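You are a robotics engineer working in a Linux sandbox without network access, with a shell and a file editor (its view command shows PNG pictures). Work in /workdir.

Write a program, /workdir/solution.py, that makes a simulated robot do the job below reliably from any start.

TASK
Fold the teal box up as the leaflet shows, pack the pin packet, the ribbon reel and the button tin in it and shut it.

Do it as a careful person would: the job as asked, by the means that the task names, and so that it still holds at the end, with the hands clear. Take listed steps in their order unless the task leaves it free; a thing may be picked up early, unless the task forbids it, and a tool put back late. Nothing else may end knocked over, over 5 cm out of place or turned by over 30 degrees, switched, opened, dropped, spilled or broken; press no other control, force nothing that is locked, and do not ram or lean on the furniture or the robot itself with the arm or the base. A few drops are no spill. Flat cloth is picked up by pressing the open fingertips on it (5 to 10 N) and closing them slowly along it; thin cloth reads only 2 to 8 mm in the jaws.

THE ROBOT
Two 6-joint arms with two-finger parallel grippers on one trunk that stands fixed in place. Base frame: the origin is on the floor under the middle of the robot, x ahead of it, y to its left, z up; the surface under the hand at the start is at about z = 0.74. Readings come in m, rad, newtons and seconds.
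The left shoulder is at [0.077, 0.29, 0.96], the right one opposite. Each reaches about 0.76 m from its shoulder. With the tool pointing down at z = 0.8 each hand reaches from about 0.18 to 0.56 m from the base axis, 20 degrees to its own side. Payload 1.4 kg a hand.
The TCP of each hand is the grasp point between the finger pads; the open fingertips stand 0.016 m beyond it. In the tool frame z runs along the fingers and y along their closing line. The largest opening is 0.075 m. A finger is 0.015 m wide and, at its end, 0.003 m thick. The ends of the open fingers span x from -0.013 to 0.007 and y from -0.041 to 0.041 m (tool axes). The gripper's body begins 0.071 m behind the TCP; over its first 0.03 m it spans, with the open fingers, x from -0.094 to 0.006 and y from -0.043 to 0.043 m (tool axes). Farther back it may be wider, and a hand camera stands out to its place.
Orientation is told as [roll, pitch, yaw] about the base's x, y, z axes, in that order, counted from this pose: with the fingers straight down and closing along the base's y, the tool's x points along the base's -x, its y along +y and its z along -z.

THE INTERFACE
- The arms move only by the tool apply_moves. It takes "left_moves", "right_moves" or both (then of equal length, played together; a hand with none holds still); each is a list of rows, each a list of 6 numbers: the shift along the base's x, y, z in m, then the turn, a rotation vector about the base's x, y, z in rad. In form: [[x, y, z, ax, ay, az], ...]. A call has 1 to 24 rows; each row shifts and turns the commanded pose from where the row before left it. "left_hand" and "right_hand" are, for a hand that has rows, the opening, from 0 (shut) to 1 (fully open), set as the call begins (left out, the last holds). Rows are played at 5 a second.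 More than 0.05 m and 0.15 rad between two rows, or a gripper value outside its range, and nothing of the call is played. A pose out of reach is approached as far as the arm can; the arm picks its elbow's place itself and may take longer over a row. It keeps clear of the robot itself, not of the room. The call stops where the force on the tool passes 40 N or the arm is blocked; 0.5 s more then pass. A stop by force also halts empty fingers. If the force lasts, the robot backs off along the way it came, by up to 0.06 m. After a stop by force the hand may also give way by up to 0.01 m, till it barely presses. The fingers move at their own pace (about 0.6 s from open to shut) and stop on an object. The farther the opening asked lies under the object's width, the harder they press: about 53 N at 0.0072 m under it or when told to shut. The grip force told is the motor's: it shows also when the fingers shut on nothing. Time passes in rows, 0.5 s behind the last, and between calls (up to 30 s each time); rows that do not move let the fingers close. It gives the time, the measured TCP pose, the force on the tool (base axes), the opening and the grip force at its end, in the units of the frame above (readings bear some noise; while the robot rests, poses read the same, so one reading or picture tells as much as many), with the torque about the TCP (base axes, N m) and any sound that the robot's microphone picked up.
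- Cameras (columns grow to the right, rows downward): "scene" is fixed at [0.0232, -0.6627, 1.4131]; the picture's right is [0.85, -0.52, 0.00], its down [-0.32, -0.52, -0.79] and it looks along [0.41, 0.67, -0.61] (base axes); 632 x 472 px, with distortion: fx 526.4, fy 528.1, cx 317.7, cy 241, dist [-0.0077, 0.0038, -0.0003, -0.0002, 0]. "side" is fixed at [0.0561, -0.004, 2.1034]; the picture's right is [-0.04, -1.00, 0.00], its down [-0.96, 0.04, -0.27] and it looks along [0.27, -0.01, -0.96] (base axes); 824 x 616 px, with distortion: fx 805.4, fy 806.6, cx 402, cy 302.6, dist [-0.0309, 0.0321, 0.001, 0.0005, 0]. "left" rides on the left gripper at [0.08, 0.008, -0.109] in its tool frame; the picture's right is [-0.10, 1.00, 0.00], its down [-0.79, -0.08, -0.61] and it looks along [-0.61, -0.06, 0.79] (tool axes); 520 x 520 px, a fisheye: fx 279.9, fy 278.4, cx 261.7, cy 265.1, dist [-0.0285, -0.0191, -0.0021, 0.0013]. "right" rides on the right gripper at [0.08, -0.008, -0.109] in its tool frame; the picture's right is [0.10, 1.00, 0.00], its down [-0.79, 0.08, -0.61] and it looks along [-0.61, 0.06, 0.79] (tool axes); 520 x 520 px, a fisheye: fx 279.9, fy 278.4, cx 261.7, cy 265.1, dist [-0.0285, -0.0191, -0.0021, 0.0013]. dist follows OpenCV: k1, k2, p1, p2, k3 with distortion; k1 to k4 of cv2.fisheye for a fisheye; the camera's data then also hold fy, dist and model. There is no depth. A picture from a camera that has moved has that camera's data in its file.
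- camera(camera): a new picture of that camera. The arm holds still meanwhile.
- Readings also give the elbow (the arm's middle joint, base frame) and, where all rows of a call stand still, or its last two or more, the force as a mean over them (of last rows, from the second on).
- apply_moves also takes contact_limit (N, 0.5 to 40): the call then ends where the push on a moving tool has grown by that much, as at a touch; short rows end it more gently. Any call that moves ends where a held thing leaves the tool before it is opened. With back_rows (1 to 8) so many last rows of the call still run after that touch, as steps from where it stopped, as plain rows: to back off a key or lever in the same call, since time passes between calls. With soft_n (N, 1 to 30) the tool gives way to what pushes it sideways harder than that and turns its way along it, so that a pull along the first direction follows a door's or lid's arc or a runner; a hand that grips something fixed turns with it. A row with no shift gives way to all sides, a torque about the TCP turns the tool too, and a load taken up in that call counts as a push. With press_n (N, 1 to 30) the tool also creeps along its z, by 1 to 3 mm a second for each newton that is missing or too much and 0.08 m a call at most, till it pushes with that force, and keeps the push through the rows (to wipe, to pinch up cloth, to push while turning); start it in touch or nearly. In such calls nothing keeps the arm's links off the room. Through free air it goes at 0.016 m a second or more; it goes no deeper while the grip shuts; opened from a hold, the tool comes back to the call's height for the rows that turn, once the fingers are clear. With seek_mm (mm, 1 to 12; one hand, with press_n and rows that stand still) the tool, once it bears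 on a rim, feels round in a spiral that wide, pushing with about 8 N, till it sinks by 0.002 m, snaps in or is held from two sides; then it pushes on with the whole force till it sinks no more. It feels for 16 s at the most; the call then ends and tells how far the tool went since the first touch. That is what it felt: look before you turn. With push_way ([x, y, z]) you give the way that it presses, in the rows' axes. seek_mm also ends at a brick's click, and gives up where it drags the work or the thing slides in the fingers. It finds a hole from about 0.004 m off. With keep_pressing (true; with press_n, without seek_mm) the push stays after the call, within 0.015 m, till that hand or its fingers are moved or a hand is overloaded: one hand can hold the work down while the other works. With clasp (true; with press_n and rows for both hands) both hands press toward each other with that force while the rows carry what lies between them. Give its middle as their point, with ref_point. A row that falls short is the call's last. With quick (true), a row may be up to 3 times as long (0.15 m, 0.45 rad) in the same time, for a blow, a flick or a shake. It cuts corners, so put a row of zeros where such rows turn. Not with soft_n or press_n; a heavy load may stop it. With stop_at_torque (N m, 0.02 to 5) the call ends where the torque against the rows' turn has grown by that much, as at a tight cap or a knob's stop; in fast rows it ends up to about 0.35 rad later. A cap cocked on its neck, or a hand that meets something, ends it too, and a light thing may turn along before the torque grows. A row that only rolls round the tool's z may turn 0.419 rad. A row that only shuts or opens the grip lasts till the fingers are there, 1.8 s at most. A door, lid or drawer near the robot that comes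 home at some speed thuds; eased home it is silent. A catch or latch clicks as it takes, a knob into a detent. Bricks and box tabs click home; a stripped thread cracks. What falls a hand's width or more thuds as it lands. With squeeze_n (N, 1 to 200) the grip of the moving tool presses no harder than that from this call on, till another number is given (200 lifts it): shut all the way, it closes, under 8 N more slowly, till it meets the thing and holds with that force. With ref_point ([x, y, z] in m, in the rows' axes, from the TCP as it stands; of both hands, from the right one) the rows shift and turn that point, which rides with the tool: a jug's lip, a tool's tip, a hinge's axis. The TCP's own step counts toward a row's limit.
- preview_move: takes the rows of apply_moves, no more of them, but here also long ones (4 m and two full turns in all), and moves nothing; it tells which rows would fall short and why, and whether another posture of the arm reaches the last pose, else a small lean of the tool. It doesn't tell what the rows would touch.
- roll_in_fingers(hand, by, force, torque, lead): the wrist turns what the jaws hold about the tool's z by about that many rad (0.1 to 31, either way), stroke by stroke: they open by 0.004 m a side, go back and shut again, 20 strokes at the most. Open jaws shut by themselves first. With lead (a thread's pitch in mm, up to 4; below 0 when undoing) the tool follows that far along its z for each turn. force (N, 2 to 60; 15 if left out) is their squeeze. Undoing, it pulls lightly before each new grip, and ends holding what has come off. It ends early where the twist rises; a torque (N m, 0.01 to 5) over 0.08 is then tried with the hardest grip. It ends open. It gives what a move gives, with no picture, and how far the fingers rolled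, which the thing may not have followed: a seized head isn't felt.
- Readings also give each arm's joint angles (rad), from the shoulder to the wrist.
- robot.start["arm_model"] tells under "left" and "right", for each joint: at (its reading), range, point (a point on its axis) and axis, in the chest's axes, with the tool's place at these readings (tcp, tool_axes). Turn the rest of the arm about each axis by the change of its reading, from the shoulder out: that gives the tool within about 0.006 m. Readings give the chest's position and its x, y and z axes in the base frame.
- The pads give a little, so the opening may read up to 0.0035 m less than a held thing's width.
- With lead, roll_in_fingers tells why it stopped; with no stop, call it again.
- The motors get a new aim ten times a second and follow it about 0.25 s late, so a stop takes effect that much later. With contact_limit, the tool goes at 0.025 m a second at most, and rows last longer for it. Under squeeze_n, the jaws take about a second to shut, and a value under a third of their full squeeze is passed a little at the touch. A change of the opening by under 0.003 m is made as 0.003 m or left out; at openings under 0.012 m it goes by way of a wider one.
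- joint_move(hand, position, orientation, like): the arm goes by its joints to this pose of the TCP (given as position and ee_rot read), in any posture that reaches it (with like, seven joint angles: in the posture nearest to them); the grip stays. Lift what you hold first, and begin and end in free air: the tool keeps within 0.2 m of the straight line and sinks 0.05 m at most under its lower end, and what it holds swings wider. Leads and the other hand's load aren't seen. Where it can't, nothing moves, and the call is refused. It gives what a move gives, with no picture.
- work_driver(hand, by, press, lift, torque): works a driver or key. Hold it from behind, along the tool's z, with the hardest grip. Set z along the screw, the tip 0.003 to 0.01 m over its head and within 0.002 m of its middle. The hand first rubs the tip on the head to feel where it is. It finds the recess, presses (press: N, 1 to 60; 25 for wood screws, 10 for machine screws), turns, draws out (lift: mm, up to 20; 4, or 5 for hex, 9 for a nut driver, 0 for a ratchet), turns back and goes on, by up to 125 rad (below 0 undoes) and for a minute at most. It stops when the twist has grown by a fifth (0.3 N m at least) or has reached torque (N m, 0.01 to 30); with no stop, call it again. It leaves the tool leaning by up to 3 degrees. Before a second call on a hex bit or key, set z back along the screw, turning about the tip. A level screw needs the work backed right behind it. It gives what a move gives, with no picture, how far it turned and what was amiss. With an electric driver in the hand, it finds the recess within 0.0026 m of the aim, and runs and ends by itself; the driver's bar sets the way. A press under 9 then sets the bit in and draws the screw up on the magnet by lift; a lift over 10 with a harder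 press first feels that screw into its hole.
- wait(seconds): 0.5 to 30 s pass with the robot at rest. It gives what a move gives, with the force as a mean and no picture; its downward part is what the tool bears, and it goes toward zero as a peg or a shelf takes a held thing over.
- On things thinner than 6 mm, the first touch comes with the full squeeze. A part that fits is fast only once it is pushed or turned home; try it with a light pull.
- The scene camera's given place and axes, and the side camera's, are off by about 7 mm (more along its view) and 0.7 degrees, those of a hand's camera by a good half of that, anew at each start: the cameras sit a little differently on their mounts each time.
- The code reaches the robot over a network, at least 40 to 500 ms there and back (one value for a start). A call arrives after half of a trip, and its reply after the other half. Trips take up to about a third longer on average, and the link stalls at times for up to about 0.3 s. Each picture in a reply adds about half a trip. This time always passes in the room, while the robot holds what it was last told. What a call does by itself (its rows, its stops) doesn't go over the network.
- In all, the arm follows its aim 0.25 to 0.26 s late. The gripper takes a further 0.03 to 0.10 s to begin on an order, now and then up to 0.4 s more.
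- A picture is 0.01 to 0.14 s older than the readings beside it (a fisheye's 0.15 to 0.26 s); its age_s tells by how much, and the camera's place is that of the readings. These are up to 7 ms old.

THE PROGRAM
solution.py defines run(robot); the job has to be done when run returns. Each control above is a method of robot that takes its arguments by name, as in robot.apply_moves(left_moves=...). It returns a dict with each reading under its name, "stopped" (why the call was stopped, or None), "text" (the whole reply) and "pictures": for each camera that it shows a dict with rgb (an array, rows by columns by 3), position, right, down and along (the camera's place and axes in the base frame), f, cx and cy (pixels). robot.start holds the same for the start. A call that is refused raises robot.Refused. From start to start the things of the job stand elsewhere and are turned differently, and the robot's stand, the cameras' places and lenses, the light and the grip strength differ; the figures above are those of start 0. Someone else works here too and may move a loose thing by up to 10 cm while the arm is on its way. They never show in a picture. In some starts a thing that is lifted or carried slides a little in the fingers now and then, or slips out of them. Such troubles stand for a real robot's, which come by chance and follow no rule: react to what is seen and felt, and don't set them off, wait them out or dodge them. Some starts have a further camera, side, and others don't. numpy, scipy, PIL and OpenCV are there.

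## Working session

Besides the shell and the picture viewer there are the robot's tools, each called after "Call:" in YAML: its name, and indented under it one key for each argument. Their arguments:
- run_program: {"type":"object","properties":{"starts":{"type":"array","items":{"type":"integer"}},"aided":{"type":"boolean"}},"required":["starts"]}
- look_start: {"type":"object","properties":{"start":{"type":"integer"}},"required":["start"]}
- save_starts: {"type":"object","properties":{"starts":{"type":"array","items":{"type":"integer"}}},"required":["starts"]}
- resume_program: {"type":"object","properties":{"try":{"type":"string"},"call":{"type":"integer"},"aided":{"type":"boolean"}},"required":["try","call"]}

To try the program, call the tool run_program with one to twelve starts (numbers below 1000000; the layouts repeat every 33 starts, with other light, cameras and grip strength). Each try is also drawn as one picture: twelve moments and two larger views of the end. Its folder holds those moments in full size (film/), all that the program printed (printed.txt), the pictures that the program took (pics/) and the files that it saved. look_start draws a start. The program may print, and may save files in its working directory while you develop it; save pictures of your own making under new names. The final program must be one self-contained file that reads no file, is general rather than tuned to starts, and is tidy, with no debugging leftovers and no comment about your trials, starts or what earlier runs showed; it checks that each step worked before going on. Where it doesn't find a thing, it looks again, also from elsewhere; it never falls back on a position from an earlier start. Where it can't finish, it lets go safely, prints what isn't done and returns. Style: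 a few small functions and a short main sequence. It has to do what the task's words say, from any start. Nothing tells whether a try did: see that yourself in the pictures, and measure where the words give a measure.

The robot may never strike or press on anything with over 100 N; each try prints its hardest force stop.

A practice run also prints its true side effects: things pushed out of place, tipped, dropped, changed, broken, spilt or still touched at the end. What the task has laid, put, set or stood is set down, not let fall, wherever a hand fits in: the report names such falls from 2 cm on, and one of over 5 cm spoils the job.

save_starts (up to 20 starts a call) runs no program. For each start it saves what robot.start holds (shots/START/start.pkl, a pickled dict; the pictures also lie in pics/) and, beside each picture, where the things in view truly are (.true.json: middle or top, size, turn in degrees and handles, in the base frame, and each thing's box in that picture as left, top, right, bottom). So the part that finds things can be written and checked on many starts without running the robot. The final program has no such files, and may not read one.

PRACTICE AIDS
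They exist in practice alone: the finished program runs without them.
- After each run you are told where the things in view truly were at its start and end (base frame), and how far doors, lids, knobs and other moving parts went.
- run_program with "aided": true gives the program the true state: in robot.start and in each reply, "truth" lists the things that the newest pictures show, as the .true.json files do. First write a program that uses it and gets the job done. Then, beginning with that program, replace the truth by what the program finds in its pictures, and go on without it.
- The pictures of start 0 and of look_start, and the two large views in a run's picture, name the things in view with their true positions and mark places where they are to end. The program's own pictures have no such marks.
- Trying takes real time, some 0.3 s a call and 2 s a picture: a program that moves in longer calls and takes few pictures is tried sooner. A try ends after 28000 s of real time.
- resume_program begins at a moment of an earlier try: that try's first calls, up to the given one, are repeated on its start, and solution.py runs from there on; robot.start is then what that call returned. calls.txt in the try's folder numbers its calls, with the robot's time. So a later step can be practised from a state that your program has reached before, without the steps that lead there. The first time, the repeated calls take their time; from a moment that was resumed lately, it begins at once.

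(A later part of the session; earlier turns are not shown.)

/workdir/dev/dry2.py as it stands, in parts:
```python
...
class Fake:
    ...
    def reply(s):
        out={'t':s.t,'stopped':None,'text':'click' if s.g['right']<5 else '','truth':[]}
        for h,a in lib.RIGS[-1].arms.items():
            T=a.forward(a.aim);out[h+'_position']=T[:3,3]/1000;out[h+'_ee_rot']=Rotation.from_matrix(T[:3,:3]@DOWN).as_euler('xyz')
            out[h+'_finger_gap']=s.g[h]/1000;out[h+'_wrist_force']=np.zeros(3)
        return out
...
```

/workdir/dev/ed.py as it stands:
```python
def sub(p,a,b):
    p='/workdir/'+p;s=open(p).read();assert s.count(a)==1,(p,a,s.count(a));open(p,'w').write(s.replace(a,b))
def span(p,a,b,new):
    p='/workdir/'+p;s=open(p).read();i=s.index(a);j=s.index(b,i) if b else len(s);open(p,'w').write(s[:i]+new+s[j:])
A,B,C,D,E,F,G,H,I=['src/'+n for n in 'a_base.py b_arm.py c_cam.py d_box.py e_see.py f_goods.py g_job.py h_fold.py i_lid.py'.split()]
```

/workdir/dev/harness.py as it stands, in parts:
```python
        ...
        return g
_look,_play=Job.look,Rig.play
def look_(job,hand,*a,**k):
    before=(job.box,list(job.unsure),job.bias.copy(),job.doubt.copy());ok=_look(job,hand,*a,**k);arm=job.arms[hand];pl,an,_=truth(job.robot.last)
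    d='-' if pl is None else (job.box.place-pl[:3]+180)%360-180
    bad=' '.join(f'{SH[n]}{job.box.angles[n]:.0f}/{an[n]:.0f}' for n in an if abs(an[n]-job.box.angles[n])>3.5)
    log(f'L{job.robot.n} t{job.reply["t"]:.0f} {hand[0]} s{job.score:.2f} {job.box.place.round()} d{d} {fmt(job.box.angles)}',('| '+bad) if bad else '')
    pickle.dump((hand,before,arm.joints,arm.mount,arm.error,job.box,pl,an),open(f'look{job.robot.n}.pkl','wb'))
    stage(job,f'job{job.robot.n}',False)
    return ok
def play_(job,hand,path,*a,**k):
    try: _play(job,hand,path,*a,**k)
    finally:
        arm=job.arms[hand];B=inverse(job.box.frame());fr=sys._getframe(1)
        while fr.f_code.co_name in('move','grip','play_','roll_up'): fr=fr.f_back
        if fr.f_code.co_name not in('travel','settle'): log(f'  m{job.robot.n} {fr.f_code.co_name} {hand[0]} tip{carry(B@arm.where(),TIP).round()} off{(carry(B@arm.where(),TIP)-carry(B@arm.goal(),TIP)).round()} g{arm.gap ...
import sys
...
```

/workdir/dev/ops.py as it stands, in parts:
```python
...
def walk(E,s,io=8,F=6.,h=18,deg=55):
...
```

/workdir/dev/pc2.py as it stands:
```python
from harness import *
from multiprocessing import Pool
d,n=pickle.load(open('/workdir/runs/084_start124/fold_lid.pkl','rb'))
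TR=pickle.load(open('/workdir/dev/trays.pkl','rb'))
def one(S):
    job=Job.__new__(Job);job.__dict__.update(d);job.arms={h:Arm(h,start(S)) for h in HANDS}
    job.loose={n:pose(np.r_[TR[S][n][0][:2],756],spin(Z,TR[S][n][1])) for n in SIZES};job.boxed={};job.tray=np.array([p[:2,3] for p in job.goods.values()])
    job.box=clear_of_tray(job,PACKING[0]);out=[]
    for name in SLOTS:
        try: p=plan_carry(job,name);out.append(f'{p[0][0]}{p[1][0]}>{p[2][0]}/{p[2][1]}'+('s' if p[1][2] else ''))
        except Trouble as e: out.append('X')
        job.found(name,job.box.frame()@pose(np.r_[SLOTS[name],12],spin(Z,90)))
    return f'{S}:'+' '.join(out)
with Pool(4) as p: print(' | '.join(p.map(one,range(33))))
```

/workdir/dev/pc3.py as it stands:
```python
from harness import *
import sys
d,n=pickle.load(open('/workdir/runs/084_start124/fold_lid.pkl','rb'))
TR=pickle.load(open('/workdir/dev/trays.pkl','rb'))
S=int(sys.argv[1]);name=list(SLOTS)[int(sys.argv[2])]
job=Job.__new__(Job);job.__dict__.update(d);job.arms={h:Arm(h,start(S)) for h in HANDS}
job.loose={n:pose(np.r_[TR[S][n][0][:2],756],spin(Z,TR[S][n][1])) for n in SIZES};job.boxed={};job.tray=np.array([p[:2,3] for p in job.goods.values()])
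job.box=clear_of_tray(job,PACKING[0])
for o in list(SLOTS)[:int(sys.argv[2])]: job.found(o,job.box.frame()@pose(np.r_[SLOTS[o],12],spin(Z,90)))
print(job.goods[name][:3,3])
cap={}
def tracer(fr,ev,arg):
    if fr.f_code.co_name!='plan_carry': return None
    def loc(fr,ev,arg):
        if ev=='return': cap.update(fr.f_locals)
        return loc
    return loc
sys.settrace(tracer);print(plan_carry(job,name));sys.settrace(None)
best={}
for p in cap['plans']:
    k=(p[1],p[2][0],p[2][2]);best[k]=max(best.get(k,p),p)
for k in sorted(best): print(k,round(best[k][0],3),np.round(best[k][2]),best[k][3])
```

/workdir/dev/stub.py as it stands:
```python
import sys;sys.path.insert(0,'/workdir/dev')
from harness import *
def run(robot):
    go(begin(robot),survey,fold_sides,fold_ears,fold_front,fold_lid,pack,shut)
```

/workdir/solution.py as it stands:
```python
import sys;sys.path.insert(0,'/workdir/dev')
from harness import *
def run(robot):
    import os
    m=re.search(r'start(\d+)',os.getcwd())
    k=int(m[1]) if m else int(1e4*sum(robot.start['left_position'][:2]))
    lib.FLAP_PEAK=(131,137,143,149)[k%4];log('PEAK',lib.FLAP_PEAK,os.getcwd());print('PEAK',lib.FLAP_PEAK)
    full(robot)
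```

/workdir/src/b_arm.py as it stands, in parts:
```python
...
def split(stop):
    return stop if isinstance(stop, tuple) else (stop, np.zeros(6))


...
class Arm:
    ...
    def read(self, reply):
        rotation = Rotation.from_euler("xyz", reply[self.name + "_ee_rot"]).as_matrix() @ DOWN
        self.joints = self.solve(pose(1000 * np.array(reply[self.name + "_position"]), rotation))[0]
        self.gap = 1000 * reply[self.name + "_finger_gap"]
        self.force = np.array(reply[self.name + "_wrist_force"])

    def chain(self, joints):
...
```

```bash
cd /workdir && cat src/c_cam.py src/d_box.py src/e_see.py; sed -n 150,262p src/h_fold.py
```

```text
# ---------------------------------------------------------------- cameras

class View:
    """A hand camera's picture; card is 1 on the teal box, 0 on the robot's dark parts and -1 elsewhere."""

    def __init__(self, picture):
        self.lens, self.rgb = picture, np.asarray(picture["rgb"])
        self.colour = cv2.GaussianBlur(self.rgb.astype(np.float32), (0, 0), 0.6)
        grey = np.median(self.colour[455:500, 225:295], axis=(0, 1))   # the gripper's body
        self.colour *= grey.mean() / grey
        red, green, blue = np.moveaxis(self.colour, -1, 0)
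        self.teal = (green + blue - 2 * red) / (red + green + blue + 30)
        dull = (np.abs(self.teal - 0.01) < 0.12) & (self.colour.max(-1) < 1.9 * grey.mean() + 10)
        square = np.ones((5, 5), np.uint8)
        self.blind = cv2.dilate(cv2.morphologyEx(dull.astype(np.uint8), cv2.MORPH_OPEN, square), square)
        self.card = np.where(self.teal > 0.14, 1, self.blind - 1.0).astype(np.float32)

    def project(self, points, camera):
        """Pixels of points, for a camera's pose (x right, y down, z along the view)."""
        lens, k = self.lens, self.lens["dist"]
        x, y, z = np.moveaxis(carry(inverse(camera), points), -1, 0)
        radius = np.maximum(np.hypot(x, y), 1e-9)
        angle = np.arctan2(radius, z)
        scale = angle * np.polyval([k[3], k[2], k[1], k[0], 1], np.minimum(angle ** 2, 2.5)) / radius
        return np.stack([lens["f"] * x * scale + lens["cx"], lens["fy"] * y * scale + lens["cy"]], -1)

    def across(self, points, tangents, camera):
        """Pixels of points on an edge, and the edge's normals in the picture."""
        pixels = self.project(points, camera)
        along = unit(self.project(points + 0.5 * tangents, camera) - pixels)
        return pixels, np.c_[along[:, 1], -along[:, 0]]

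    def sample(self, image, pixels):
        if image.ndim == 3:
            return np.stack([self.sample(image[..., k], pixels) for k in range(3)], -1)
        return map_coordinates(image, [pixels[..., 1], pixels[..., 0]], order=1)


def peaks(strength, offsets):
    """Place and height of the highest peak in each row."""
    best, rows = np.clip(strength.argmax(1), 1, strength.shape[1] - 2), np.arange(len(strength))
    a, b, c = (strength[rows, best + k] for k in (-1, 0, 1))
    shift = np.clip(0.5 * (a - c) / np.minimum(a - 2 * b + c, -1e-3), -1, 1)
    return offsets[best] + shift * (offsets[1] - offsets[0]), b


def finger_edges():
    """Points and tangents of the open fingers' outline as the hand's camera sees it, in the tool frame."""
    lines = [[(6, 40.3, 15), (6, 44.7, -10)], [(6, 46.4, -15), (6, 60.8, -50)], [(6, 37.9, 15.5), (6, 39.5, 15.5)],
             [(-6.5, 37.5, 14), (-18.7, 37.5, 0)], [(-18.7, 37.5, 0), (-34.8, 37.5, -25)]]
    points, tangents = [], []
    for a, b in np.concatenate([lines, np.array(lines) * [1, -1, 1]]):
        count = 3 + int(np.linalg.norm(b - a) / 2.5)
        points += list(np.linspace(a, b, count))
        tangents += [unit(b - a)] * count
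    return np.array(points), np.array(tangents)


def find_mount(view, name):
    """The pose of a hand's camera in its tool frame, from the open fingers in its picture."""
    s = 1 if name == "right" else -1
    axes = np.array([[0.0975 * s, 0.9952, 0], [-0.787, 0.0771 * s, -0.6121], [-0.6092, 0.0596 * s, 0.7908]]).T
    built, shift = pose([80, -8 * s, -109], turn(turn_of(axes))), np.zeros(6)
    points, tangents = finger_edges()
    for reach in (14, 10, 7, 5, 3, 2, 2):
        pixels, normals = view.across(points, tangents, nudged(built, shift))
        offsets = np.arange(-reach - 0.5, reach + 0.6, 0.5)
        colours = view.sample(view.colour, pixels[:, None] + normals[:, None] * offsets[:, None])
        change = colours[:, 2:] - colours[:, :-2]
        offset, height = peaks(np.linalg.norm(change - 0.7 * change.mean(-1, keepdims=True), axis=-1), offsets[1:-1])
        found, normals = pixels + normals * offset[:, None], normals * (height > 4)[:, None]
        fit = least_squares(lambda x: np.r_[((view.project(points, nudged(built, x)) - found) * normals).sum(1),
                                            x[:3] / 4, x[3:] / 0.005],
                            shift, loss="soft_l1", f_scale=0.5, x_scale=[1, 1, 1, 0.01, 0.01, 0.01])
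        shift = fit.x
    return nudged(built, shift), np.mean(np.minimum(np.abs(fit.fun[:-6]), 2) + (height <= 4))


# ---------------------------------------------------------------- the box

# The box's frame: the origin is under the middle of its bottom, y runs toward the lid, z up.
CARD = 2.7
MIDDLE = np.array([0, 65.0, 0])


def both_ways(half):
    return half + [(-x, y) for x, y in reversed(half)]


def blank_panels():
    """For each panel of the flat blank: its parent, a point of its crease, the way away from it, its outline."""
    panels = {
        "bottom": (None, (0, 0), (0, 1), both_ways([(81.5, -76.6), (81.5, 76.6)])),
        "front": ("bottom", (0, -76.6), (0, -1), both_ways([(82.6, -119.7), (82.6, -76.6)])),
        "rim": ("front", (0, -119.7), (0, -1), both_ways([(78.6, -126.4), (78.8, -119.7)])),
        "inner": ("rim", (0, -126.4), (0, -1), both_ways([(27, -166.3), (29, -169), (61, -169), (63, -166.3),
                                                          (75.7, -166.3), (78.6, -126.4)])),
        "back": ("bottom", (0, 76.6), (0, 1), both_ways([(81.5, 76.6), (81.5, 119.7)])),
        "lid": ("back", (0, 119.7), (0, 1), both_ways([(77.1, 119.7), (77.1, 262.7)])),
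        "flap": ("lid", (0, 262.7), (0, 1), both_ways([(72.7, 262.7), (60.5, 298.5)])),
    }
    for side, s in (("left", -1), ("right", 1)):
        for name, parent, (x, y), (dx, dy), outline in [
            ("side", "bottom", (81.5, 0), (1, 0), [(81.5, -73.2), (124.6, -73.2), (124.6, 73.2), (81.5, 73.2)]),
            ("front ear", side + " side", (103.5, -73.2), (0, -1),
             [(84.7, -73.2), (84.7, -127.3), (112, -127.3), (122.6, -107), (122.6, -73.2)]),
            ("back ear", side + " side", (103.5, 73.2), (0, 1),
             [(84.7, 73.2), (122.6, 73.2), (122.6, 104), (112.5, 124.5), (84.7, 124.5)]),
            ("wing", "lid", (77.1, 191.2), (1, 0),
             [(77.1, 126), (86.5, 130), (97, 140), (104, 150), (112, 166.5), (112, 244), (77.1, 257.5)]),
        ]:
            panels[f"{side} {name}"] = (parent, (s * x, y), (s * dx, dy), [(s * u, v) for u, v in outline[::s]])
    return panels


PANELS = blank_panels()
HINGES = list(PANELS)[1:]
SIDES, WINGS = ("left side", "right side"), ("left wing", "right wing")
ROLLED, RAISED = ("front", "rim", "inner"), ("back", "lid", "flap")
LOCKED, SHUT = dict(zip(ROLLED, (89.4, 80.5, 98.5))), dict(zip(RAISED, (88, 92, 87)))


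def crease(name):
    """A panel's own frame in the flat blank: x along its crease, y away from it, z to its inner face."""
    _, point, away, _ = PANELS[name]
    away = np.r_[away, 0.0]
    return pose(np.r_[point, CARD / 2], np.c_[np.cross(away, Z), away, Z])


CREASES = {name: crease(name) for name in PANELS}
JOINTS = {name: inverse(CREASES[PANELS[name][0]]) @ CREASES[name] for name in HINGES}
OUTLINES = {name: carry(inverse(CREASES[name]), np.c_[panel[3], [CARD / 2] * len(panel[3])])[:, :2]
            for name, panel in PANELS.items()}


class Box:
    """Where the box is believed to be, and how far each crease is folded."""

    def __init__(self, place, angles=None):
        self.place = np.array(place, float)
        self.angles = dict(angles or dict.fromkeys(HINGES, 0.0))

    def frame(self):
        return pose([self.place[0], self.place[1], TABLE], spin(Z, self.place[2]))

    def bent(self, angles):
        return Box(self.place, {**self.angles, **angles})

    def moved(self, place):
        return Box(place, self.angles)

    def holds(self, point):
        x, y, _ = carry(inverse(self.frame()), point)
        return abs(x) < 80 and abs(y) < 72

    def panels(self):
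        frames = {"bottom": self.frame() @ CREASES["bottom"]}
        for name in HINGES:
            frames[name] = frames[PANELS[name][0]] @ JOINTS[name] @ pose(rotation=spin(X, self.angles[name]))
        return frames

    def hinge(self, name):
        """The frame that a panel has when its own crease is flat."""
        return self.bent({name: 0.0}).panels()[name]


def centred(box, middle, yaw):
    """The box turned to yaw, with the middle of its blank at a point."""
    return box.moved(np.r_[(middle[:2] - (spin(Z, yaw) @ MIDDLE)[:2]), yaw])


def lineage(name):
    return [name] + lineage(PANELS[name][0]) if name else []


# ---------------------------------------------------------------- seeing the box

def border_points(name, spacing=4.0):
    """Points round a panel in its own frame, the outward normals there, and which lie on cut edges."""
    outline, points, normals = OUTLINES[name], [], []
    for a, b in zip(outline, np.roll(outline, -1, 0)):
        length = np.linalg.norm(b - a)
        if length > 6:
            along, count = (b - a) / length, int(length / spacing)
            points += [a + along * (1.5 + (length - 3) * (k + 0.5) / count) for k in range(count)]
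            normals += [(along[1], -along[0])] * count
    points, cut = np.pad(points, ((0, 0), (0, 1))), np.ones(len(points), bool)
    for other in HINGES:
        if name in (other, PANELS[other][0]):
            x, y, _ = (points if other == name else carry(inverse(JOINTS[other]), points)).T
            root = OUTLINES[other][np.abs(OUTLINES[other][:, 1]) < 0.1, 0]
            cut &= (np.abs(y) > 0.1) | (x < root.min()) | (x > root.max())
    return points, np.pad(normals, ((0, 0), (0, 1))), cut


def solid(name):
    """The planes that bound a panel in its own frame, as outward normals and offsets, and which of them are teal."""
    corners = np.pad(cv2.convexHull(OUTLINES[name].astype(np.float32))[:, 0].astype(float), ((0, 0), (0, 1)))
    ends, (points, _, cut) = np.roll(corners, -1, 0), BORDERS[name]
    out = np.cross(unit(ends - corners), Z)
    nearest = np.linalg.norm(points - (corners + ends)[:, None] / 2, axis=-1).argmin(1)
    return np.r_[out, [Z, -Z]], np.r_[(corners * out).sum(1), CARD / 2, CARD / 2], np.r_[~cut[nearest], True, True]


BORDERS = {name: border_points(name) for name in PANELS}
SOLIDS = {name: solid(name) for name in PANELS}


def outline_points(box):
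    return np.concatenate([carry(frame, BORDERS[name][0]) for name, frame in box.panels().items()])


def skin_points(box):
    """Points all over the box, as balls of no size."""
    rings = [carry(frame, BORDERS[name][0][::2] * share + BORDERS[name][0].mean(0) * (1 - share))
             for name, frame in box.panels().items() for share in (1, 0.65, 0.3)]
    return np.pad(np.concatenate(rings), ((0, 0), (0, 1)))


def first_hit(frames, eye, rays):
    """How near the box is first met along each ray (1 at the ray's end, 0 for never), and whether it is teal there."""
    nearness, teal = np.zeros(rays.shape[:-1]), np.zeros(rays.shape[:-1], bool)
    for name, frame in frames.items():
        normals, offsets, faces = SOLIDS[name]
        outside = normals @ carry(inverse(frame), eye) - offsets
        crossings, toward = np.inner((-normals / outside[:, None]) @ frame[:3, :3].T, rays), outside > 0
        entry = crossings[toward].min(0)
        hit = entry > np.maximum(crossings[~toward].max(0), nearness)
        nearness[hit], teal[hit] = entry[hit], faces[toward][crossings[toward][:, hit].argmin(0)]
    return nearness, teal


def box_edges(box, view, camera):
    """Where teal should end in a picture: the panel, the place in it, the pixel and the way out of the teal."""
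    frames, eye, parts = box.panels(), camera[:3, 3], []
    for index, (name, frame) in enumerate(frames.items()):
        points, out, _ = BORDERS[name]
        parts += [[np.full(len(points), index), points + face, carry(frame, points + face), np.cross(Z, out) @ frame[:3, :3].T]
                  for face in (CARD / 2 * Z, -CARD / 2 * Z)]
    panel, local, world, along = map(np.concatenate, zip(*parts))
    length = np.linalg.norm(world - eye, axis=1)
    aside = unit(np.cross(along, world - eye)) * length[:, None] / view.lens["f"]
    nearness, teal = first_hit(frames, eye, world - eye + np.multiply.outer([-0.01, 0.01], aside))
    keep = (teal[0] != teal[1]) & ((nearness.max(0) - 1) * length < 6)
    panel, local, world, along, way = (part[keep] for part in (panel, local, world, along, (2 * teal[0, :, None] - 1) * aside))
    nearness, teal = first_hit(frames, eye, world - eye + np.array([-1.5 * way, 1.2 * way, 2.2 * unit(way), 4 * unit(way)]))
    keep = teal[0] & ~teal[1] & ((nearness[1:].min(0) > 0) | ~teal[2:].any(0))
    pixels, normals = view.across(world, along, camera)
    normals *= np.sign(((view.project(world + way, camera) - pixels) * normals).sum(1))[:, None]
    keep &= (pixels > 3).all(1) & (pixels < np.array(view.rgb.shape[1::-1]) - 4).all(1) & (view.sample(view.blind, pixels) == 0)
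    return panel[keep], local[keep], pixels[keep], normals[keep]


def teal_ends(view, pixels, normals, reach):
    """For each pixel, how far along its normal the teal ends, and whether it does so within reach."""
    offsets = np.arange(-reach - 2, reach + 2.1, 0.5)
    line = pixels[:, None] + normals[:, None] * offsets[:, None]
    teal, red = view.sample(view.teal, line), view.sample(view.colour[..., 0], line)
    drop = teal[:, :-8] - np.minimum(teal[:, 8:], teal[:, 6:-2])
    border = (teal[:, :-8] > 0.16) & (drop > 0.13) & (view.sample(view.blind, line[:, 4:-4]) == 0)
    rise = np.minimum((red[:, 5:-3] - red[:, 3:-5]) / (red[:, 4:-4] + 100), 0.5)
    offset, height = peaks(rise * border * (1 - 0.4 * (offsets[4:-4] / reach) ** 2), offsets[4:-4])
    return offset, height > 0.025


def agreement(box, view, camera):
    """For each panel, how many of its edge points the picture bears out, and how many it does not."""
    panel, _, pixels, normals = box_edges(box, view, camera)
    found = teal_ends(view, pixels, normals, 1.5)[1]
    return np.array([np.bincount(panel[which], minlength=len(PANELS)) for which in (found, ~found)])


def table_points(middle, half, cell, height):
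    steps = np.arange(-half, half + 0.1, cell)
    return np.stack(np.broadcast_arrays(middle[0] + steps[:, None], middle[1] + steps, height), -1)


def search_box(box, view, camera, reach, yaws, cell=3.0):
    """The place, within reach and among these turns, where the box's outline covers the most teal."""
    half, middle = 258.0, carry(box.frame(), MIDDLE)
    points = table_points(middle, half + reach, cell, TABLE + CARD)
    seen = view.sample(view.card, view.project(points, camera)) * (points[..., 0] < TABLE_FAR)
    eye, best = camera[:3, 3], (-np.inf, box)
    for yaw in yaws:
        trial = centred(box, middle, box.place[2] + yaw)
        mask = np.zeros((int(2 * half / cell) + 1,) * 2, np.uint8)
        for name, frame in trial.panels().items():
            rays = carry(frame, np.pad(OUTLINES[name], ((0, 0), (0, 1)))) - eye
            shadow = eye + rays * ((TABLE + CARD - eye[2]) / np.minimum(rays[:, 2], -20))[:, None]
            cv2.fillPoly(mask, [np.round(16 * (shadow - middle + half)[:, 1::-1] / cell).astype(np.int32)], 1, shift=4)
        scores = cv2.matchTemplate(seen.astype(np.float32), mask.astype(np.float32), cv2.TM_CCORR)
        shift = cell * np.array(np.unravel_index(scores.argmax(), scores.shape)) - reach
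        if scores.max() > best[0]:
            best = scores.max(), box.moved(trial.place + np.r_[shift, 0])
    return best[1]


def state_of(error, box):
    return np.r_[error, box.place, [box.angles[name] for name in HINGES]]


def box_of(state):
    return Box(state[6:9], dict(zip(HINGES, state[9:])))


def fit_state(state, prior, spreads, view, camera_at, reaches, ignored=()):
    """Fit the arm's errors, the box's place and its hinges to a picture; also gives what the picture alone says."""
    def misses(trial):
        frames = np.array(list(box_of(trial).panels().values()))[panel]
        world = np.einsum("kij,kj->ki", frames[:, :3, :3], local) + frames[:, :3, 3]
        return ((view.project(world, camera_at(trial[:6])) - found) * normals).sum(1)

    for reach in reaches:
        panel, local, pixels, normals = box_edges(box_of(state), view, camera_at(state[:6]))
        offset, good = teal_ends(view, pixels, normals, reach)
        good &= ~np.isin(np.array(list(PANELS))[panel], ignored)
        panel, local, normals = panel[good], local[good], normals[good]
        found = pixels[good] + normals * offset[good, None]
        miss = misses(state)
        slope = np.array([(misses(state + 1e-4 * e) - miss) / 1e-4 if e @ spreads else 0 * miss
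                          for e in np.eye(len(state))]).T
        miss, trial = miss + slope @ (prior - state), state
        for scale in np.maximum(reach * np.array([0.6, 0.4, 0.3, 0.2, 0.15, 0.15]), 0.7):
            weight = 1 / (1 + ((miss + slope @ (trial - prior)) / scale) ** 2) ** 2 / max(1.5, scale) ** 2
            stiffness, pull = slope.T @ (weight[:, None] * slope), -slope.T @ (weight * miss)
            trial = prior + spreads ** 2 * np.linalg.solve(np.eye(len(state)) + stiffness * spreads ** 2, pull)
        state = trial
    return state, stiffness, pull + stiffness @ prior


def fold_choices(box, name, near):
    """Other angles for a hinge. Back wall and lid are tried together, and so are the front wall's three creases."""
    if name == "back" and near:
        return [SHUT] + [{"back": back, "lid": lid, "flap": min(box.angles["flap"], 84)}
                         for back in range(0, 93, 4) for lid in range(0, 97, 6) if lid < 8 or back > 25]
    if name not in ROLLED:
        return [{name: angle} for angle in range(-32 if "ear" in name else 0, 128, 4)]
    front, curl = box.angles["front"], box.angles["rim"] + box.angles["inner"]
    fronts, curls = (range(-20, 21, 4), range(-50, 51, 5)) if near else (range(-90, 91, 6), range(-180, 181, 8))
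    return [LOCKED] + [{"front": front + a, "rim": share * (curl + b), "inner": (1 - share) * (curl + b)}
                       for a in fronts for b in curls for share, most in ((0.1, 70), (0.46, 125))
                       if -3 < front + a < 72 and -3 < curl + b < most]


def coverage(box, view, camera):
    """How many more teal pixels than others the box covers in a picture."""
    mask = np.zeros(view.card.shape, np.uint8)
    for name, frame in box.panels().items():
        cv2.fillPoly(mask, [np.round(8 * view.project(carry(frame, BORDERS[name][0]), camera)).astype(np.int32)], 1, shift=3)
    return view.card[mask > 0].sum()


def review_folds(box, view, camera, unsure):
    """Try other angles for the hinges that are unsure, and for those whose panels the picture belies."""
    def merit(choice):
        change = sum(abs(angle - box.angles[name]) for name, angle in choice.items())
        return coverage(box.bent(choice), view, camera) / 15 - 0.08 * change

    def verdict(choice):
        agreed, refuted = agreement(box.bent(choice), view, camera).sum(1)
        return merit(choice) + agreed - refuted, agreed

    belied = [name for name, agreed, refuted in zip(PANELS, *agreement(box, view, camera))
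              if refuted > max(8, agreed) and name in HINGES and name not in ("rim", *unsure)]
    worked = [name for name in unsure if name not in ROLLED[1:]]
    for name, expected in [(name, True) for name in worked] + [(name, False) for name in ["front"] * ("front" in unsure) + belied]:
        choice = max(sorted(fold_choices(box, name, expected), key=merit)[-40:], key=verdict)
        better, borne_out = np.subtract(verdict(choice), verdict({}))
        if better > 0 and (expected or (better > 20 and borne_out > 6)):
            box = box.bent(choice)
    return box


def see_box(box, view, camera_at, error, error_spread, unsure):
    """Match the box to a picture; unsure are the hinges that have just been worked."""
    ignored = [name for name in HINGES if set(lineage(name)) & set(unsure)]
    prior, spreads = state_of(error, box), np.r_[error_spread, 30, 30, 10, [0] * len(HINGES)]
    state = fit_state(prior, prior, spreads, view, camera_at, (24, 14, 8, 5, 3), ignored)[0]
    agreed, refuted = agreement(box_of(state), view, camera_at(state[:6])).sum(1)
    if agreed > 0.6 * refuted:
        state[9:] = prior[9:] = state_of(error, review_folds(box_of(state), view, camera_at(state[:6]), unsure))[9:]
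    spreads[9:] = [6 if name in unsure else 2.5 * (abs(angle) > 4) for name, angle in zip(HINGES, state[9:])]
    state, stiffness, pull = fit_state(state, prior, spreads, view, camera_at, (5, 3, 2, 2))
    agreed, refuted = agreement(box_of(state), view, camera_at(state[:6])).sum(1)
    return agreed / (agreed + refuted + 15), prior[9:], spreads[9:], stiffness, pull
        if strayed or not arm.load.any() or off > 16:
            hold_down(job, spot, lean)


# ---------------------------------------------------------------- creasing

ROLL = 31.0


class Clamp:
    """The right hand astride a crease: one finger pins the card inside it, the other one lifts the panel."""

    def __init__(self, box, name, along, flip):
        self.name, self.line, self.flip = name, box.hinge(name) @ pose(along * X), flip
        self.width, self.angle = free_edge(box, name)
        self.edge = self.width * cos(self.angle)
        self.inside = min({"rim": 34, "front": 36}.get(name, 50), 68 - self.edge)

    def at(self, gap, roll, height=0.0, down=0.0, outer=0.0, inward=0.0):
        """Roll lifts the outer finger. The hand presses down and inward (N); the outer fingertip takes outer of it."""
        rotation = spin(X, roll) @ np.c_[np.cross(Y * self.flip, -Z), Y * self.flip, -Z]
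        pin = TIP - self.flip * (gap + 2.7) / 2 * Y
        tool = self.line @ pose(np.array([0, -self.inside - 1.35, height + CARD / 2]) - rotation @ pin, rotation)
        return pushing(tool, -down * Z - inward * self.line[:3, 1], pin, -self.line[:3, 0] * outer * gap * cos(roll))

    def floor(self):
        return self.inside + {"rim": 22, "front": 34}.get(self.name, 4)

    def route(self):
        return [self.at(OPEN, -2, 60), self.at(OPEN, -2), self.at(50, ROLL, down=27)]

    def follow(self, arm):
        """Go on from where the pin finger has got to."""
        pin = carry(inverse(self.line) @ arm.where(), TIP - self.flip * (arm.gap + 2.7) / 2 * Y)
        shift = pin[1] + self.inside + 1.35
        self.line = self.line @ pose(shift * Y)
        return shift


def free_edge(box, name):
    """How far from its crease, and at what angle, the edge lies by which a panel is lifted."""
    frames = box.panels()
    points = ([carry(frames["inner"], (0, 39.9, 0)), carry(frames["inner"], (0, 0, -2))] if name in ROLLED
              else [carry(frames[name], (0, OUTLINES[name][:, 1].max(), 0))])
    _, out, up = max(carry(inverse(box.hinge(name)), points), key=lambda point: point[1])
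    return np.hypot(out, up), heading((out, up))


def lifting_way(width, inside, angle, limit):
    """Rows of (panel's angle, roll, gap) in which the outer pad keeps its hold on the rising edge."""
    above_tip, way = max(0, width * sin(angle) - 1), []
    for now in np.arange(angle, limit):
        edge = np.array([inside + width * cos(now) + 1.35 * sin(now), width * sin(now) - 1.35 * cos(now) - 1.35])
        roll = heading(edge) - np.degrees(np.arcsin(min(1, above_tip / np.linalg.norm(edge))))
        if roll > ROLL or now > 86 + roll:
            break
        row = np.array([now, roll, np.sqrt(max(edge @ edge - above_tip ** 2, 1))])
        if len(way) > 1 and np.abs((row - way[-2])[1:] / [4, 2.2]).max() < 1:
            way.pop()
        way.append(row)
    return way


def clamp_options(name):
    if name in ROLLED:
        return [(-16 * flip, flip) for flip in (1, -1)]
    middle = {"left wing": 10, "right wing": -10}.get(name, 0)
    return [(middle + shift, flip) for shift in ((0, -20, 20, -40, 40) if name in SIDES else (0, -15, 15))
            for flip in (1, -1)]


def level(job, clamp):
    """Stand both fingertips down and take from the readings what the arm's error is there."""
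    arm, line = job.arms["right"], clamp.line
    for _ in range(3):
        job.move("right", clamp.at(OPEN, -2, down=16, outer=8), speed=12, rest=1)
        tool = inverse(line) @ arm.where()
        tip, skew = carry(tool, TIP), -2.06 - np.degrees(np.arcsin(tool[2, 1] * clamp.flip))
        if abs(skew) > 8 or abs(tip[2]) > 9:
            raise Trouble("the fingertips have not come down as they should")
        arm.error = arm.solve(line @ pose(-tip[2] * Z) @ about(tip, spin(X, skew)) @ tool)[0] - arm.joints
        if abs(skew) < 1.5 and abs(tip[2]) < 3:
            return


def catch_edge(job, clamp):
    """Close the fingers till the outer one has come to rest against the edge of a low panel."""
    arm = job.arms["right"]
    job.move("right", clamp.at(OPEN, -2, down=19, outer=2.5, inward=2), speed=12)
    clamp.follow(arm)
    for attempt in range(5):
        gap = arm.gap
        job.move("right", clamp.at(gap - 3, -2, down=27 if attempt else 19, outer=2.5, inward=6 if attempt else 3),
                 gap=30, squeeze_n=17 if attempt else 11, speed=14)
        if abs(clamp.follow(arm) + arm.gap - gap) < 2 and attempt:
            break
    if arm.gap < clamp.edge + 8:
        raise Trouble("the outer finger has missed the edge")


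def close_in(job, clamp):
    """Stand astride a crease and close the fingers as far as the panel lets them."""
    low = clamp.angle < 25 and clamp.name != "front"
    if low or clamp.name == "rim":
        level(job, clamp)
    if low:
        catch_edge(job, clamp)
    else:
        job.move("right", clamp.at(OPEN, -2, down=21, outer=2.5, inward=2), speed=12)
        job.move("right", clamp.at(60, -2, down=24, inward=4), gap=clamp.floor(), squeeze_n=14, speed=6, rest=3)
        clamp.follow(job.arms["right"])
```

```bash
cd /workdir && python3 - <<'E'
p='dev/harness.py';s=open(p).read()
s=s.replace("_look,_play=Job.look,Rig.play","_look,_play=Job.look,Rig.play\n_see=lib.see_box;SC=[0]\ndef see_(*a):\n    r=_see(*a);SC[0]=max(SC[0],r[0]);return r\nlib.see_box=see_")
s=s.replace("    before=(job.box,list(job.unsure)","    SC[0]=0;before=(job.box,list(job.unsure)").replace("{job.score:.2f}","{SC[0]:.2f}")
open(p,'w').write(s)
p='src/a_base.py';s=open(p).read()
if not s.startswith('"""'):
    s='''"""Fold the teal box, pack the pin packet, the ribbon reel and the button tin in it, and shut it.

The left hand holds the box down while the right one works its creases. A model of the card is matched to the hand
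cameras' pictures after each step, and a step is done again till its result is seen.
"""
'''+s
open(p,'w').write(s)
E
cat src/[a-x]_*.py > solution.py; python3 - <<'E'
import ast,re
s=open('/workdir/solution.py').read();t=ast.parse(s)
names=set()
for n in ast.walk(t):
    if isinstance(n,(ast.FunctionDef,ast.ClassDef)): names.add(n.name)
for n in t.body:
    if isinstance(n,ast.Assign):
        for x in ast.walk(n):
            if isinstance(x,ast.Name) and isinstance(x.ctx,ast.Store): names.add(x.id)
    if isinstance(n,(ast.Import,ast.ImportFrom)):
        names|={a.asname or a.name for a in n.names}
for n in ast.walk(t):
    if isinstance(n,ast.Attribute) and isinstance(n.ctx,ast.Store): names.add(n.attr)
print([n for n in names if len(re.findall(r'\b'+n+r'\b',s))<2])
loads={n.attr for n in ast.walk(t) if isinstance(n,ast.Attribute) and isinstance(n.ctx,ast.Load)}
print({n.attr for n in ast.walk(t) if isinstance(n,ast.Attribute) and isinstance(n.ctx,ast.Store)}-loads)
for f in ast.walk(t):
    if isinstance(f,ast.FunctionDef):
        used={n.id for n in ast.walk(f) if isinstance(n,ast.Name) and isinstance(n.ctx,ast.Load)}
        st={n.id for n in ast.walk(f) if isinstance(n,ast.Name) and isinstance(n.ctx,ast.Store)}|{a.arg for a in f.args.args}
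        if st-used-{'_','self'}: print(f.name,st-used-{'_','self'})
print(max(len(l) for l in s.split('\n')),len(s.split('\n')))
E
sed -n 262,292p src/h_fold.py; sed -n '/^def erect_rim/,/^def press_over/p' src/h_fold.py; cd dev; sed -i 's/plan_carry(job,name)/plan_carry(job,name,[])/' pc2.py pc3.py; python3 pc3.py 23 2 | head -2; cat stub2.py
```

```text
['run']
{'force'}
139 1874

def roll_up(job, clamp, way, floor, squeeze=17):
    """Go through rows of (roll, gap, lifting force) while the fingers close to floor, and tell the last roll."""
    job.play("right", [clamp.at(gap, roll, down=27, outer=-lift, inward=5) for roll, gap, lift in way],
             floor, rest=1, squeeze_n=squeeze)
    return way[-1][0]


def lift_edge(job, clamp, peak, hold):
    """Roll the hand so that the panel rises, and tell the angle that it reaches and the hand's roll."""
    arm = job.arms["right"]
    if clamp.angle < 25 or arm.gap > 58:
        way = lifting_way(clamp.width, arm.gap - clamp.edge, clamp.angle, peak)
        rows = [(roll, gap, 6 * cos(now) * min(1, (now - clamp.angle) / 25)) for now, roll, gap in way]
        reached, roll = way[-1][0], roll_up(job, clamp, rows, way[-1][2] - 3)
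    else:
        roll = ROLL if peak > 90 else 5
        reached = 90 + roll_up(job, clamp, np.linspace((0, arm.gap, 0), (roll, arm.gap, -3), 8), clamp.inside * cos(roll) - 1)
    if peak > 90 + ROLL and clamp.angle > 25 and clamp.inside > 41 and arm.gap < clamp.inside + 8:
        press_over(job, clamp, peak, hold)
        reached = peak
    rest = max(clamp.angle, 0.66 * reached - 12)
    return {"inner": 1.1 * rest} if clamp.name == "rim" else {clamp.name: rest}, roll


def erect_rim(job, clamp):
    """Press the outer finger flat on the inner wall and lift it by its root, so that the crease below it gives."""
    arm, shut = job.arms["right"], clamp.inside + 8
    roll_up(job, clamp, np.linspace((0, arm.gap, 0), (0, shut, 2), 5), shut - 5)
    clamp.follow(arm)
    roll_up(job, clamp, np.linspace((2, arm.gap, 6), (7, arm.gap, 14), 4), shut - 12, 30)
def erect_rim(job, clamp):
    """Press the outer finger flat on the inner wall and lift it by its root, so that the crease below it gives."""
    arm, shut = job.arms["right"], clamp.inside + 8
    roll_up(job, clamp, np.linspace((0, arm.gap, 0), (0, shut, 2), 5), shut - 5)
    clamp.follow(arm)
    roll_up(job, clamp, np.linspace((2, arm.gap, 6), (7, arm.gap, 14), 4), shut - 12, 30)
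    roll_up(job, clamp, np.linspace((7, arm.gap, 14), (14, shut - 6, 14), 5), shut - 12, 30)
    roll_up(job, clamp, np.linspace((14, arm.gap, 12), (ROLL, shut - 12, 0), 7), shut - 16, 20)
    job.wait(4)
    return {"rim": 42, "inner": 38}, ROLL


def crease_rim(job, clamp):
    return lift_edge(job, clamp, 170, 0) if clamp.angle < 25 else erect_rim(job, clamp)


def lift_front(job, clamp):
    """Bring the front wall up by the curl at its top."""
    arm, front = job.arms["right"], job.box.angles["front"]
    roll = np.interp(front, [0, 30], [ROLL, 18])
    floor = (clamp.inside + 10) * cos(roll) + 47 * sin(roll)
    roll_up(job, clamp, np.linspace((0, arm.gap, 0), (roll, floor, 2), 8), floor - 2)
    job.wait(2)
    return {"front": front + 12}, roll


def press_over(job, clamp, peak, hold):
[259. 219. 756.]
['left', (35, np.float64(77.83731069404348), 0), (35, -90, 0)]
import sys;sys.path.insert(0,'/workdir/dev')
from harness import *
def run(robot):
    full(robot)
```

```bash
cd /workdir/dev && python3 - <<'E'
from ed import *
sub(B,'''        self.force = np.array(reply[self.name + "_wrist_force"])
''','')
sub('dev/harness.py','B[:3,:3]@arm.force','B[:3,:3]@np.array(job.reply[hand+"_wrist_force"])')
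E
cd /workdir && cat src/[a-x]_*.py > solution.py && cp -r src old/src_091 && cp solution.py old/solution_091.py && python3 -c "import solution; print('ok')" && cd dev && timeout 500 python3 dry2.py 27 2>&1 | tail -5 | cut -c1-300; cd /workdir; cmp solution.py old/solution_091.py
```

```text
ok
27 FAILED TypeError('pc() takes 2 positional arguments but 3 were given')
t786 F89 Rim80 In98 B48 Lid2 Fl69 LS90 LF90 LB90 LW96 RS90 RF90 RB90 RW96
    sides:0.06/154/17 _ears:0.25/41/71 front:0.26/214/44 d_lid:0.17/59/17
```

```bash
cd /workdir/dev && grep -n "def pc" -A4 dry2.py dry.py | cut -c1-200
```

```text
dry2.py:26:def pc(job,name):
dry2.py-27-    p=_pu(job,name);HELD[0]=SIZES[name][1];OUT.append(f'{p[0][0]}{p[1][0]}>{p[2][0]}/{p[2][1]}');return p
dry2.py-28-lib.plan_carry=pc
dry2.py-29-_sh=lib.hold_down
dry2.py-30-def hd(*a): HELD[0]=2.5;_sh(*a)
```

```bash
cd /workdir/dev && sed -i 's/def pc(job,name):/def pc(job,name,tried):/; s/p=_pu(job,name);/p=_pu(job,name,tried);/' dry2.py && timeout 550 python3 dry2.py 27 30 2>&1 | tail -8 | cut -c1-300; cd /workdir; cmp solution.py old/solution_091.py
```

```text
27 t956 F89 Rim80 In98 B88 Lid92 Fl87 LS90 LF90 LB90 LW96 RS90 RF90 RB90 RW96
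    sides:0.06/154/17 _ears:0.25/41/71 front:0.26/214/44 d_lid:0.17/59/17 l28>28/-90 l47>47/-90 l35>35/-90 pack:0.10/143/11 shut:0.15/68/22
30 t964 F89 Rim80 In98 B88 Lid92 Fl87 LS90 LF90 LB90 LW96 RS90 RF90 RB90 RW96
    sides:0.06/154/17 _ears:0.19/41/87 front:0.26/214/44 d_lid:0.17/59/17 l42>42/-90 l47>47/-90 l35>35/-90 pack:0.22/161/11 shut:0.15/68/22
```

Call:
run_program:
  starts: [225,226,227,228,229,230,231,232,233,234,235,236]
  aided: false

```text
start 225: the program ran to its end; ended at 1307 s after 641 calls; force stops 0; side effects: none; picture: runs/091_start225/film.png
truly, at the start (base frame, m): teal box middle [0.443, -0.191, 0.741], turned 180.0 degrees; pin packet middle [0.505, 0.2, 0.756], turned 40.0 degrees; teal box inside top [0.443, -0.193, 0.743], turned 180.0 degrees; ribbon reel middle [0.554, 0.143, 0.756], turned -143.0 degrees; button tin middle [0.593, 0.077, 0.756], turned 29.0 degrees; teal box right side middle [0.34, -0.19, 0.741], turned to 0.0 degrees (shut 90.0, open 0.0); teal box right front ear middle [0.341, -0.09, 0.741], turned to -0.0 degrees (shut 90.0, open 0.0); teal box right back ear middle [0.34, -0.288, 0.741], turned to 0.0 degrees (shut 90.0, open 0.0); teal box front wall middle [0.444, -0.093, 0.741], turned to -0.0 degrees (shut 90.0, open 0.0); teal box back wall middle [0.442, -0.289, 0.741], turned to -0.0 degrees (shut 90.0, open 0.0); teal box wall top middle [0.444, -0.068, 0.741], turned to -0.0 degrees (shut 90.0, open 0.0); teal box inner wall middle [0.444, -0.043, 0.741], turned to 0.0 degrees (shut 90.0, open 0.0); goods tray middle [0.55, 0.14, 0.745], turned 37.0 degrees; teal box left side middle [0.546, -0.192, 0.741], turned to 0.0 degrees (shut 90.0, open 0.0); teal box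 right lid wing middle [0.349, -0.384, 0.741], turned to 0.0 degrees (shut 90.0, open 0.0); teal box left front ear middle [0.547, -0.091, 0.741], turned to -0.0 degrees (shut 90.0, open 0.0)
truly, at the end (base frame, m): teal box middle [0.396, -0.164, 0.741], turned -178.0 degrees; pin packet middle [0.359, -0.169, 0.753], turned -89.0 degrees; teal box inside top [0.396, -0.165, 0.743], turned -178.0 degrees; ribbon reel middle [0.427, -0.2, 0.753], turned 96.0 degrees; button tin middle [0.424, -0.142, 0.753], turned -58.0 degrees; teal box right back ear middle [0.341, -0.238, 0.763], turned to 89.4 degrees (shut 90.0, open 0.0); teal box back wall middle [0.398, -0.241, 0.763], turned to 87.2 degrees (shut 90.0, open 0.0); teal box right lid wing middle [0.319, -0.171, 0.765], turned to 91.3 degrees (shut 90.0, open 0.0); teal box right side middle [0.314, -0.166, 0.763], turned to 89.7 degrees (shut 90.0, open 0.0); teal box left back ear middle [0.455, -0.236, 0.763], turned to 89.3 degrees (shut 90.0, open 0.0); teal box lid middle [0.396, -0.171, 0.781], turned to 95.4 degrees (shut 90.0, open 0.0); teal box left lid wing middle [0.473, -0.167, 0.765], turned to 90.2 degrees (shut 90.0, open 0.0); yellow t-shirt middle [0.591, 0.407, 0.772], its own corners (two of the hem, then the upper outer ends) [[0.587, 0.486, 0.741], [0.595, 0.414, 0.741], [0.493, 0.358, 0.741], [0.668, 0.462, 0.741]], the middle of its top edge [0.568, 0.323, 0.745], 20% lying open; teal box right front ear middle [0.339, -0.092, 0.763], turned to 89.5 degrees (shut 90.0, open 0.0); teal box left side middle [0.477, -0.161, 0.763], turned to 89.7 degrees (shut 90.0, open 0.0); teal box wall top middle [0.394, -0.09, 0.785], turned to 81.1 degrees (shut 90.0, open 0.0)
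truly, parts that move: teal box right side turns from 90 (shut) to 0 (open) degrees: 0 at the start, 0 to 137.7 on the way, 89.7 at the end; teal box right front ear turns from 90 (shut) to 0 (open) degrees: -0 at the start, -7.1 to 150.7 on the way, 89.5 at the end; teal box right back ear turns from 90 (shut) to 0 (open) degrees: 0 at the start, -7 to 134.9 on the way, 89.4 at the end; teal box front wall turns from 90 (shut) to 0 (open) degrees: -0 at the start, -0.1 to 90.9 on the way, 89.4 at the end; teal box back wall turns from 90 (shut) to 0 (open) degrees: -0 at the start, -2.4 to 90.6 on the way, 87.2 at the end; teal box wall top turns from 90 (shut) to 0 (open) degrees: -0 at the start, -0 to 91.5 on the way, 81.1 at the end; teal box inner wall turns from 90 (shut) to 0 (open) degrees: 0 at the start, 0 to 112.2 on the way, 97.8 at the end; teal box left side turns from 90 (shut) to 0 (open) degrees: 0 at the start, 0 to 146.3 on the way, 89.7 at the end
trying again: the outer finger has missed the edge

start 226: the program ran to its end; ended at 1323 s after 610 calls; force stops 1, the hardest at 40 N; side effects: none; picture: runs/091_start226/film.png
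truly, at the start (base frame, m): teal box middle [0.46, -0.143, 0.741], turned -94.0 degrees; pin packet middle [0.474, 0.1, 0.756], turned 128.0 degrees; teal box inside top [0.462, -0.143, 0.743], turned -94.0 degrees; ribbon reel middle [0.533, 0.148, 0.756], turned -55.0 degrees; button tin middle [0.6, 0.184, 0.756], turned 117.0 degrees; teal box inner wall middle [0.313, -0.133, 0.741], turned to 0.0 degrees (shut 90.0, open 0.0); teal box wall top middle [0.337, -0.135, 0.741], turned to -0.0 degrees (shut 90.0, open 0.0); teal box front wall middle [0.362, -0.137, 0.741], turned to -0.0 degrees (shut 90.0, open 0.0); teal box left front ear middle [0.367, -0.034, 0.741], turned to -0.0 degrees (shut 90.0, open 0.0); teal box right front ear middle [0.354, -0.239, 0.741], turned to -0.0 degrees (shut 90.0, open 0.0); teal box left side middle [0.467, -0.04, 0.741], turned to 0.0 degrees (shut 90.0, open 0.0); teal box right side middle [0.454, -0.246, 0.741], turned to 0.0 degrees (shut 90.0, open 0.0); teal box back wall middle [0.558, -0.149, 0.741], turned to -0.0 degrees (shut 90.0, open 0.0); teal box left back ear middle [0.564, -0.046, 0.741], turned to 0.0 degrees (shut 90.0, open 0.0); teal box right back ear middle [0.551, -0.252, 0.741], turned to 0.0 degrees (shut 90.0, open 0.0); goods tray middle [0.536, 0.143, 0.745], turned 125.0 degrees
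truly, at the end (base frame, m): teal box middle [0.401, -0.173, 0.741], turned 177.0 degrees; pin packet middle [0.364, -0.18, 0.753], turned 88.0 degrees; teal box inside top [0.401, -0.175, 0.743], turned 177.0 degrees; ribbon reel middle [0.428, -0.212, 0.753], turned 152.0 degrees; button tin middle [0.43, -0.155, 0.753], turned -14.0 degrees; teal box right back ear middle [0.34, -0.244, 0.763], turned to 89.3 degrees (shut 90.0, open 0.0); teal box back wall middle [0.397, -0.251, 0.763], turned to 87.3 degrees (shut 90.0, open 0.0); teal box right lid wing middle [0.325, -0.174, 0.765], turned to 95.0 degrees (shut 90.0, open 0.0); teal box right side middle [0.32, -0.169, 0.763], turned to 89.7 degrees (shut 90.0, open 0.0); teal box left back ear middle [0.454, -0.25, 0.763], turned to 89.3 degrees (shut 90.0, open 0.0); teal box lid middle [0.401, -0.181, 0.781], turned to 95.4 degrees (shut 90.0, open 0.0); teal box left lid wing middle [0.478, -0.183, 0.765], turned to 90.2 degrees (shut 90.0, open 0.0); teal box left side middle [0.483, -0.178, 0.763], turned to 89.7 degrees (shut 90.0, open 0.0); teal box wall top middle [0.405, -0.1, 0.785], turned to 86.0 degrees (shut 90.0, open 0.0); teal box lid flap middle [0.405, -0.108, 0.761], turned to 84.2 degrees (shut 90.0, open 0.0); teal box inner wall middle [0.405, -0.104, 0.764], turned to 93.0 degrees (shut 90.0, open 0.0)
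truly, parts that move: teal box inner wall turns from 90 (shut) to 0 (open) degrees: 0 at the start, 0 to 113.4 on the way, 93 at the end; teal box wall top turns from 90 (shut) to 0 (open) degrees: -0 at the start, -0 to 87 on the way, 86 at the end; teal box front wall turns from 90 (shut) to 0 (open) degrees: -0 at the start, -0.2 to 90.9 on the way, 89.3 at the end; teal box left front ear turns from 90 (shut) to 0 (open) degrees: -0 at the start, -23.4 to 155.8 on the way, 89.5 at the end; teal box right front ear turns from 90 (shut) to 0 (open) degrees: -0 at the start, -9 to 149 on the way, 89.5 at the end; teal box left side turns from 90 (shut) to 0 (open) degrees: 0 at the start, 0 to 144.3 on the way, 89.7 at the end; teal box right side turns from 90 (shut) to 0 (open) degrees: 0 at the start, 0 to 140.5 on the way, 89.7 at the end; teal box back wall turns from 90 (shut) to 0 (open) degrees: -0 at the start, -0.7 to 90.6 on the way, 87.3 at the end
trying again: a move was cut short: stopped in row 1 (left hand): the force on the tool passed its limit at 40 N (the readings are from after the stop); the commanded pose is now the measured one

start 227: the program ran to its end; ended at 1353 s after 704 calls; force stops 0; side effects: none; picture: runs/091_start227/film.png
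truly, at the start (base frame, m): teal box middle [0.435, -0.153, 0.741], turned -122.0 degrees; pin packet middle [0.353, 0.131, 0.756], turned 101.0 degrees; teal box inside top [0.437, -0.154, 0.743], turned -122.0 degrees; ribbon reel middle [0.427, 0.147, 0.756], turned -82.0 degrees; button tin middle [0.503, 0.149, 0.756], turned 90.0 degrees; teal box right side middle [0.381, -0.241, 0.741], turned to 0.0 degrees (shut 90.0, open 0.0); goods tray middle [0.428, 0.142, 0.745], turned 98.0 degrees; teal box right front ear middle [0.296, -0.188, 0.741], turned to -0.0 degrees (shut 90.0, open 0.0); teal box right back ear middle [0.464, -0.292, 0.741], turned to 0.0 degrees (shut 90.0, open 0.0); teal box front wall middle [0.351, -0.102, 0.741], turned to -0.0 degrees (shut 90.0, open 0.0); teal box wall top middle [0.33, -0.089, 0.741], turned to -0.0 degrees (shut 90.0, open 0.0); teal box back wall middle [0.519, -0.205, 0.741], turned to -0.0 degrees (shut 90.0, open 0.0); teal box inner wall middle [0.309, -0.076, 0.741], turned to 0.0 degrees (shut 90.0, open 0.0); teal box left side middle [0.489, -0.066, 0.741], turned to 0.0 degrees (shut 90.0, open 0.0); teal box left front ear middle [0.404, -0.013, 0.741], turned to -0.0 degrees (shut 90.0, open 0.0); teal box right lid wing middle [0.551, -0.335, 0.741], turned to 0.0 degrees (shut 90.0, open 0.0)
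truly, at the end (base frame, m): teal box middle [0.421, -0.16, 0.741], turned -175.0 degrees; pin packet middle [0.385, -0.173, 0.753], turned 95.0 degrees; teal box inside top [0.421, -0.162, 0.743], turned -175.0 degrees; ribbon reel middle [0.453, -0.2, 0.753], turned 133.0 degrees; button tin middle [0.443, -0.131, 0.753], turned -58.0 degrees; teal box right back ear middle [0.37, -0.238, 0.763], turned to 89.6 degrees (shut 90.0, open 0.0); teal box back wall middle [0.427, -0.237, 0.763], turned to 87.3 degrees (shut 90.0, open 0.0); teal box right lid wing middle [0.346, -0.171, 0.765], turned to 95.9 degrees (shut 90.0, open 0.0); teal box right side middle [0.34, -0.166, 0.763], turned to 89.7 degrees (shut 90.0, open 0.0); teal box lid middle [0.422, -0.167, 0.781], turned to 95.3 degrees (shut 90.0, open 0.0); teal box left back ear middle [0.484, -0.228, 0.763], turned to 89.8 degrees (shut 90.0, open 0.0); teal box right front ear middle [0.361, -0.091, 0.763], turned to 89.5 degrees (shut 90.0, open 0.0); teal box left lid wing middle [0.498, -0.159, 0.765], turned to 90.3 degrees (shut 90.0, open 0.0); teal box wall top middle [0.415, -0.087, 0.785], turned to 82.1 degrees (shut 90.0, open 0.0); teal box left side middle [0.502, -0.153, 0.763], turned to 89.7 degrees (shut 90.0, open 0.0); teal box lid flap middle [0.416, -0.095, 0.761], turned to 84.2 degrees (shut 90.0, open 0.0)
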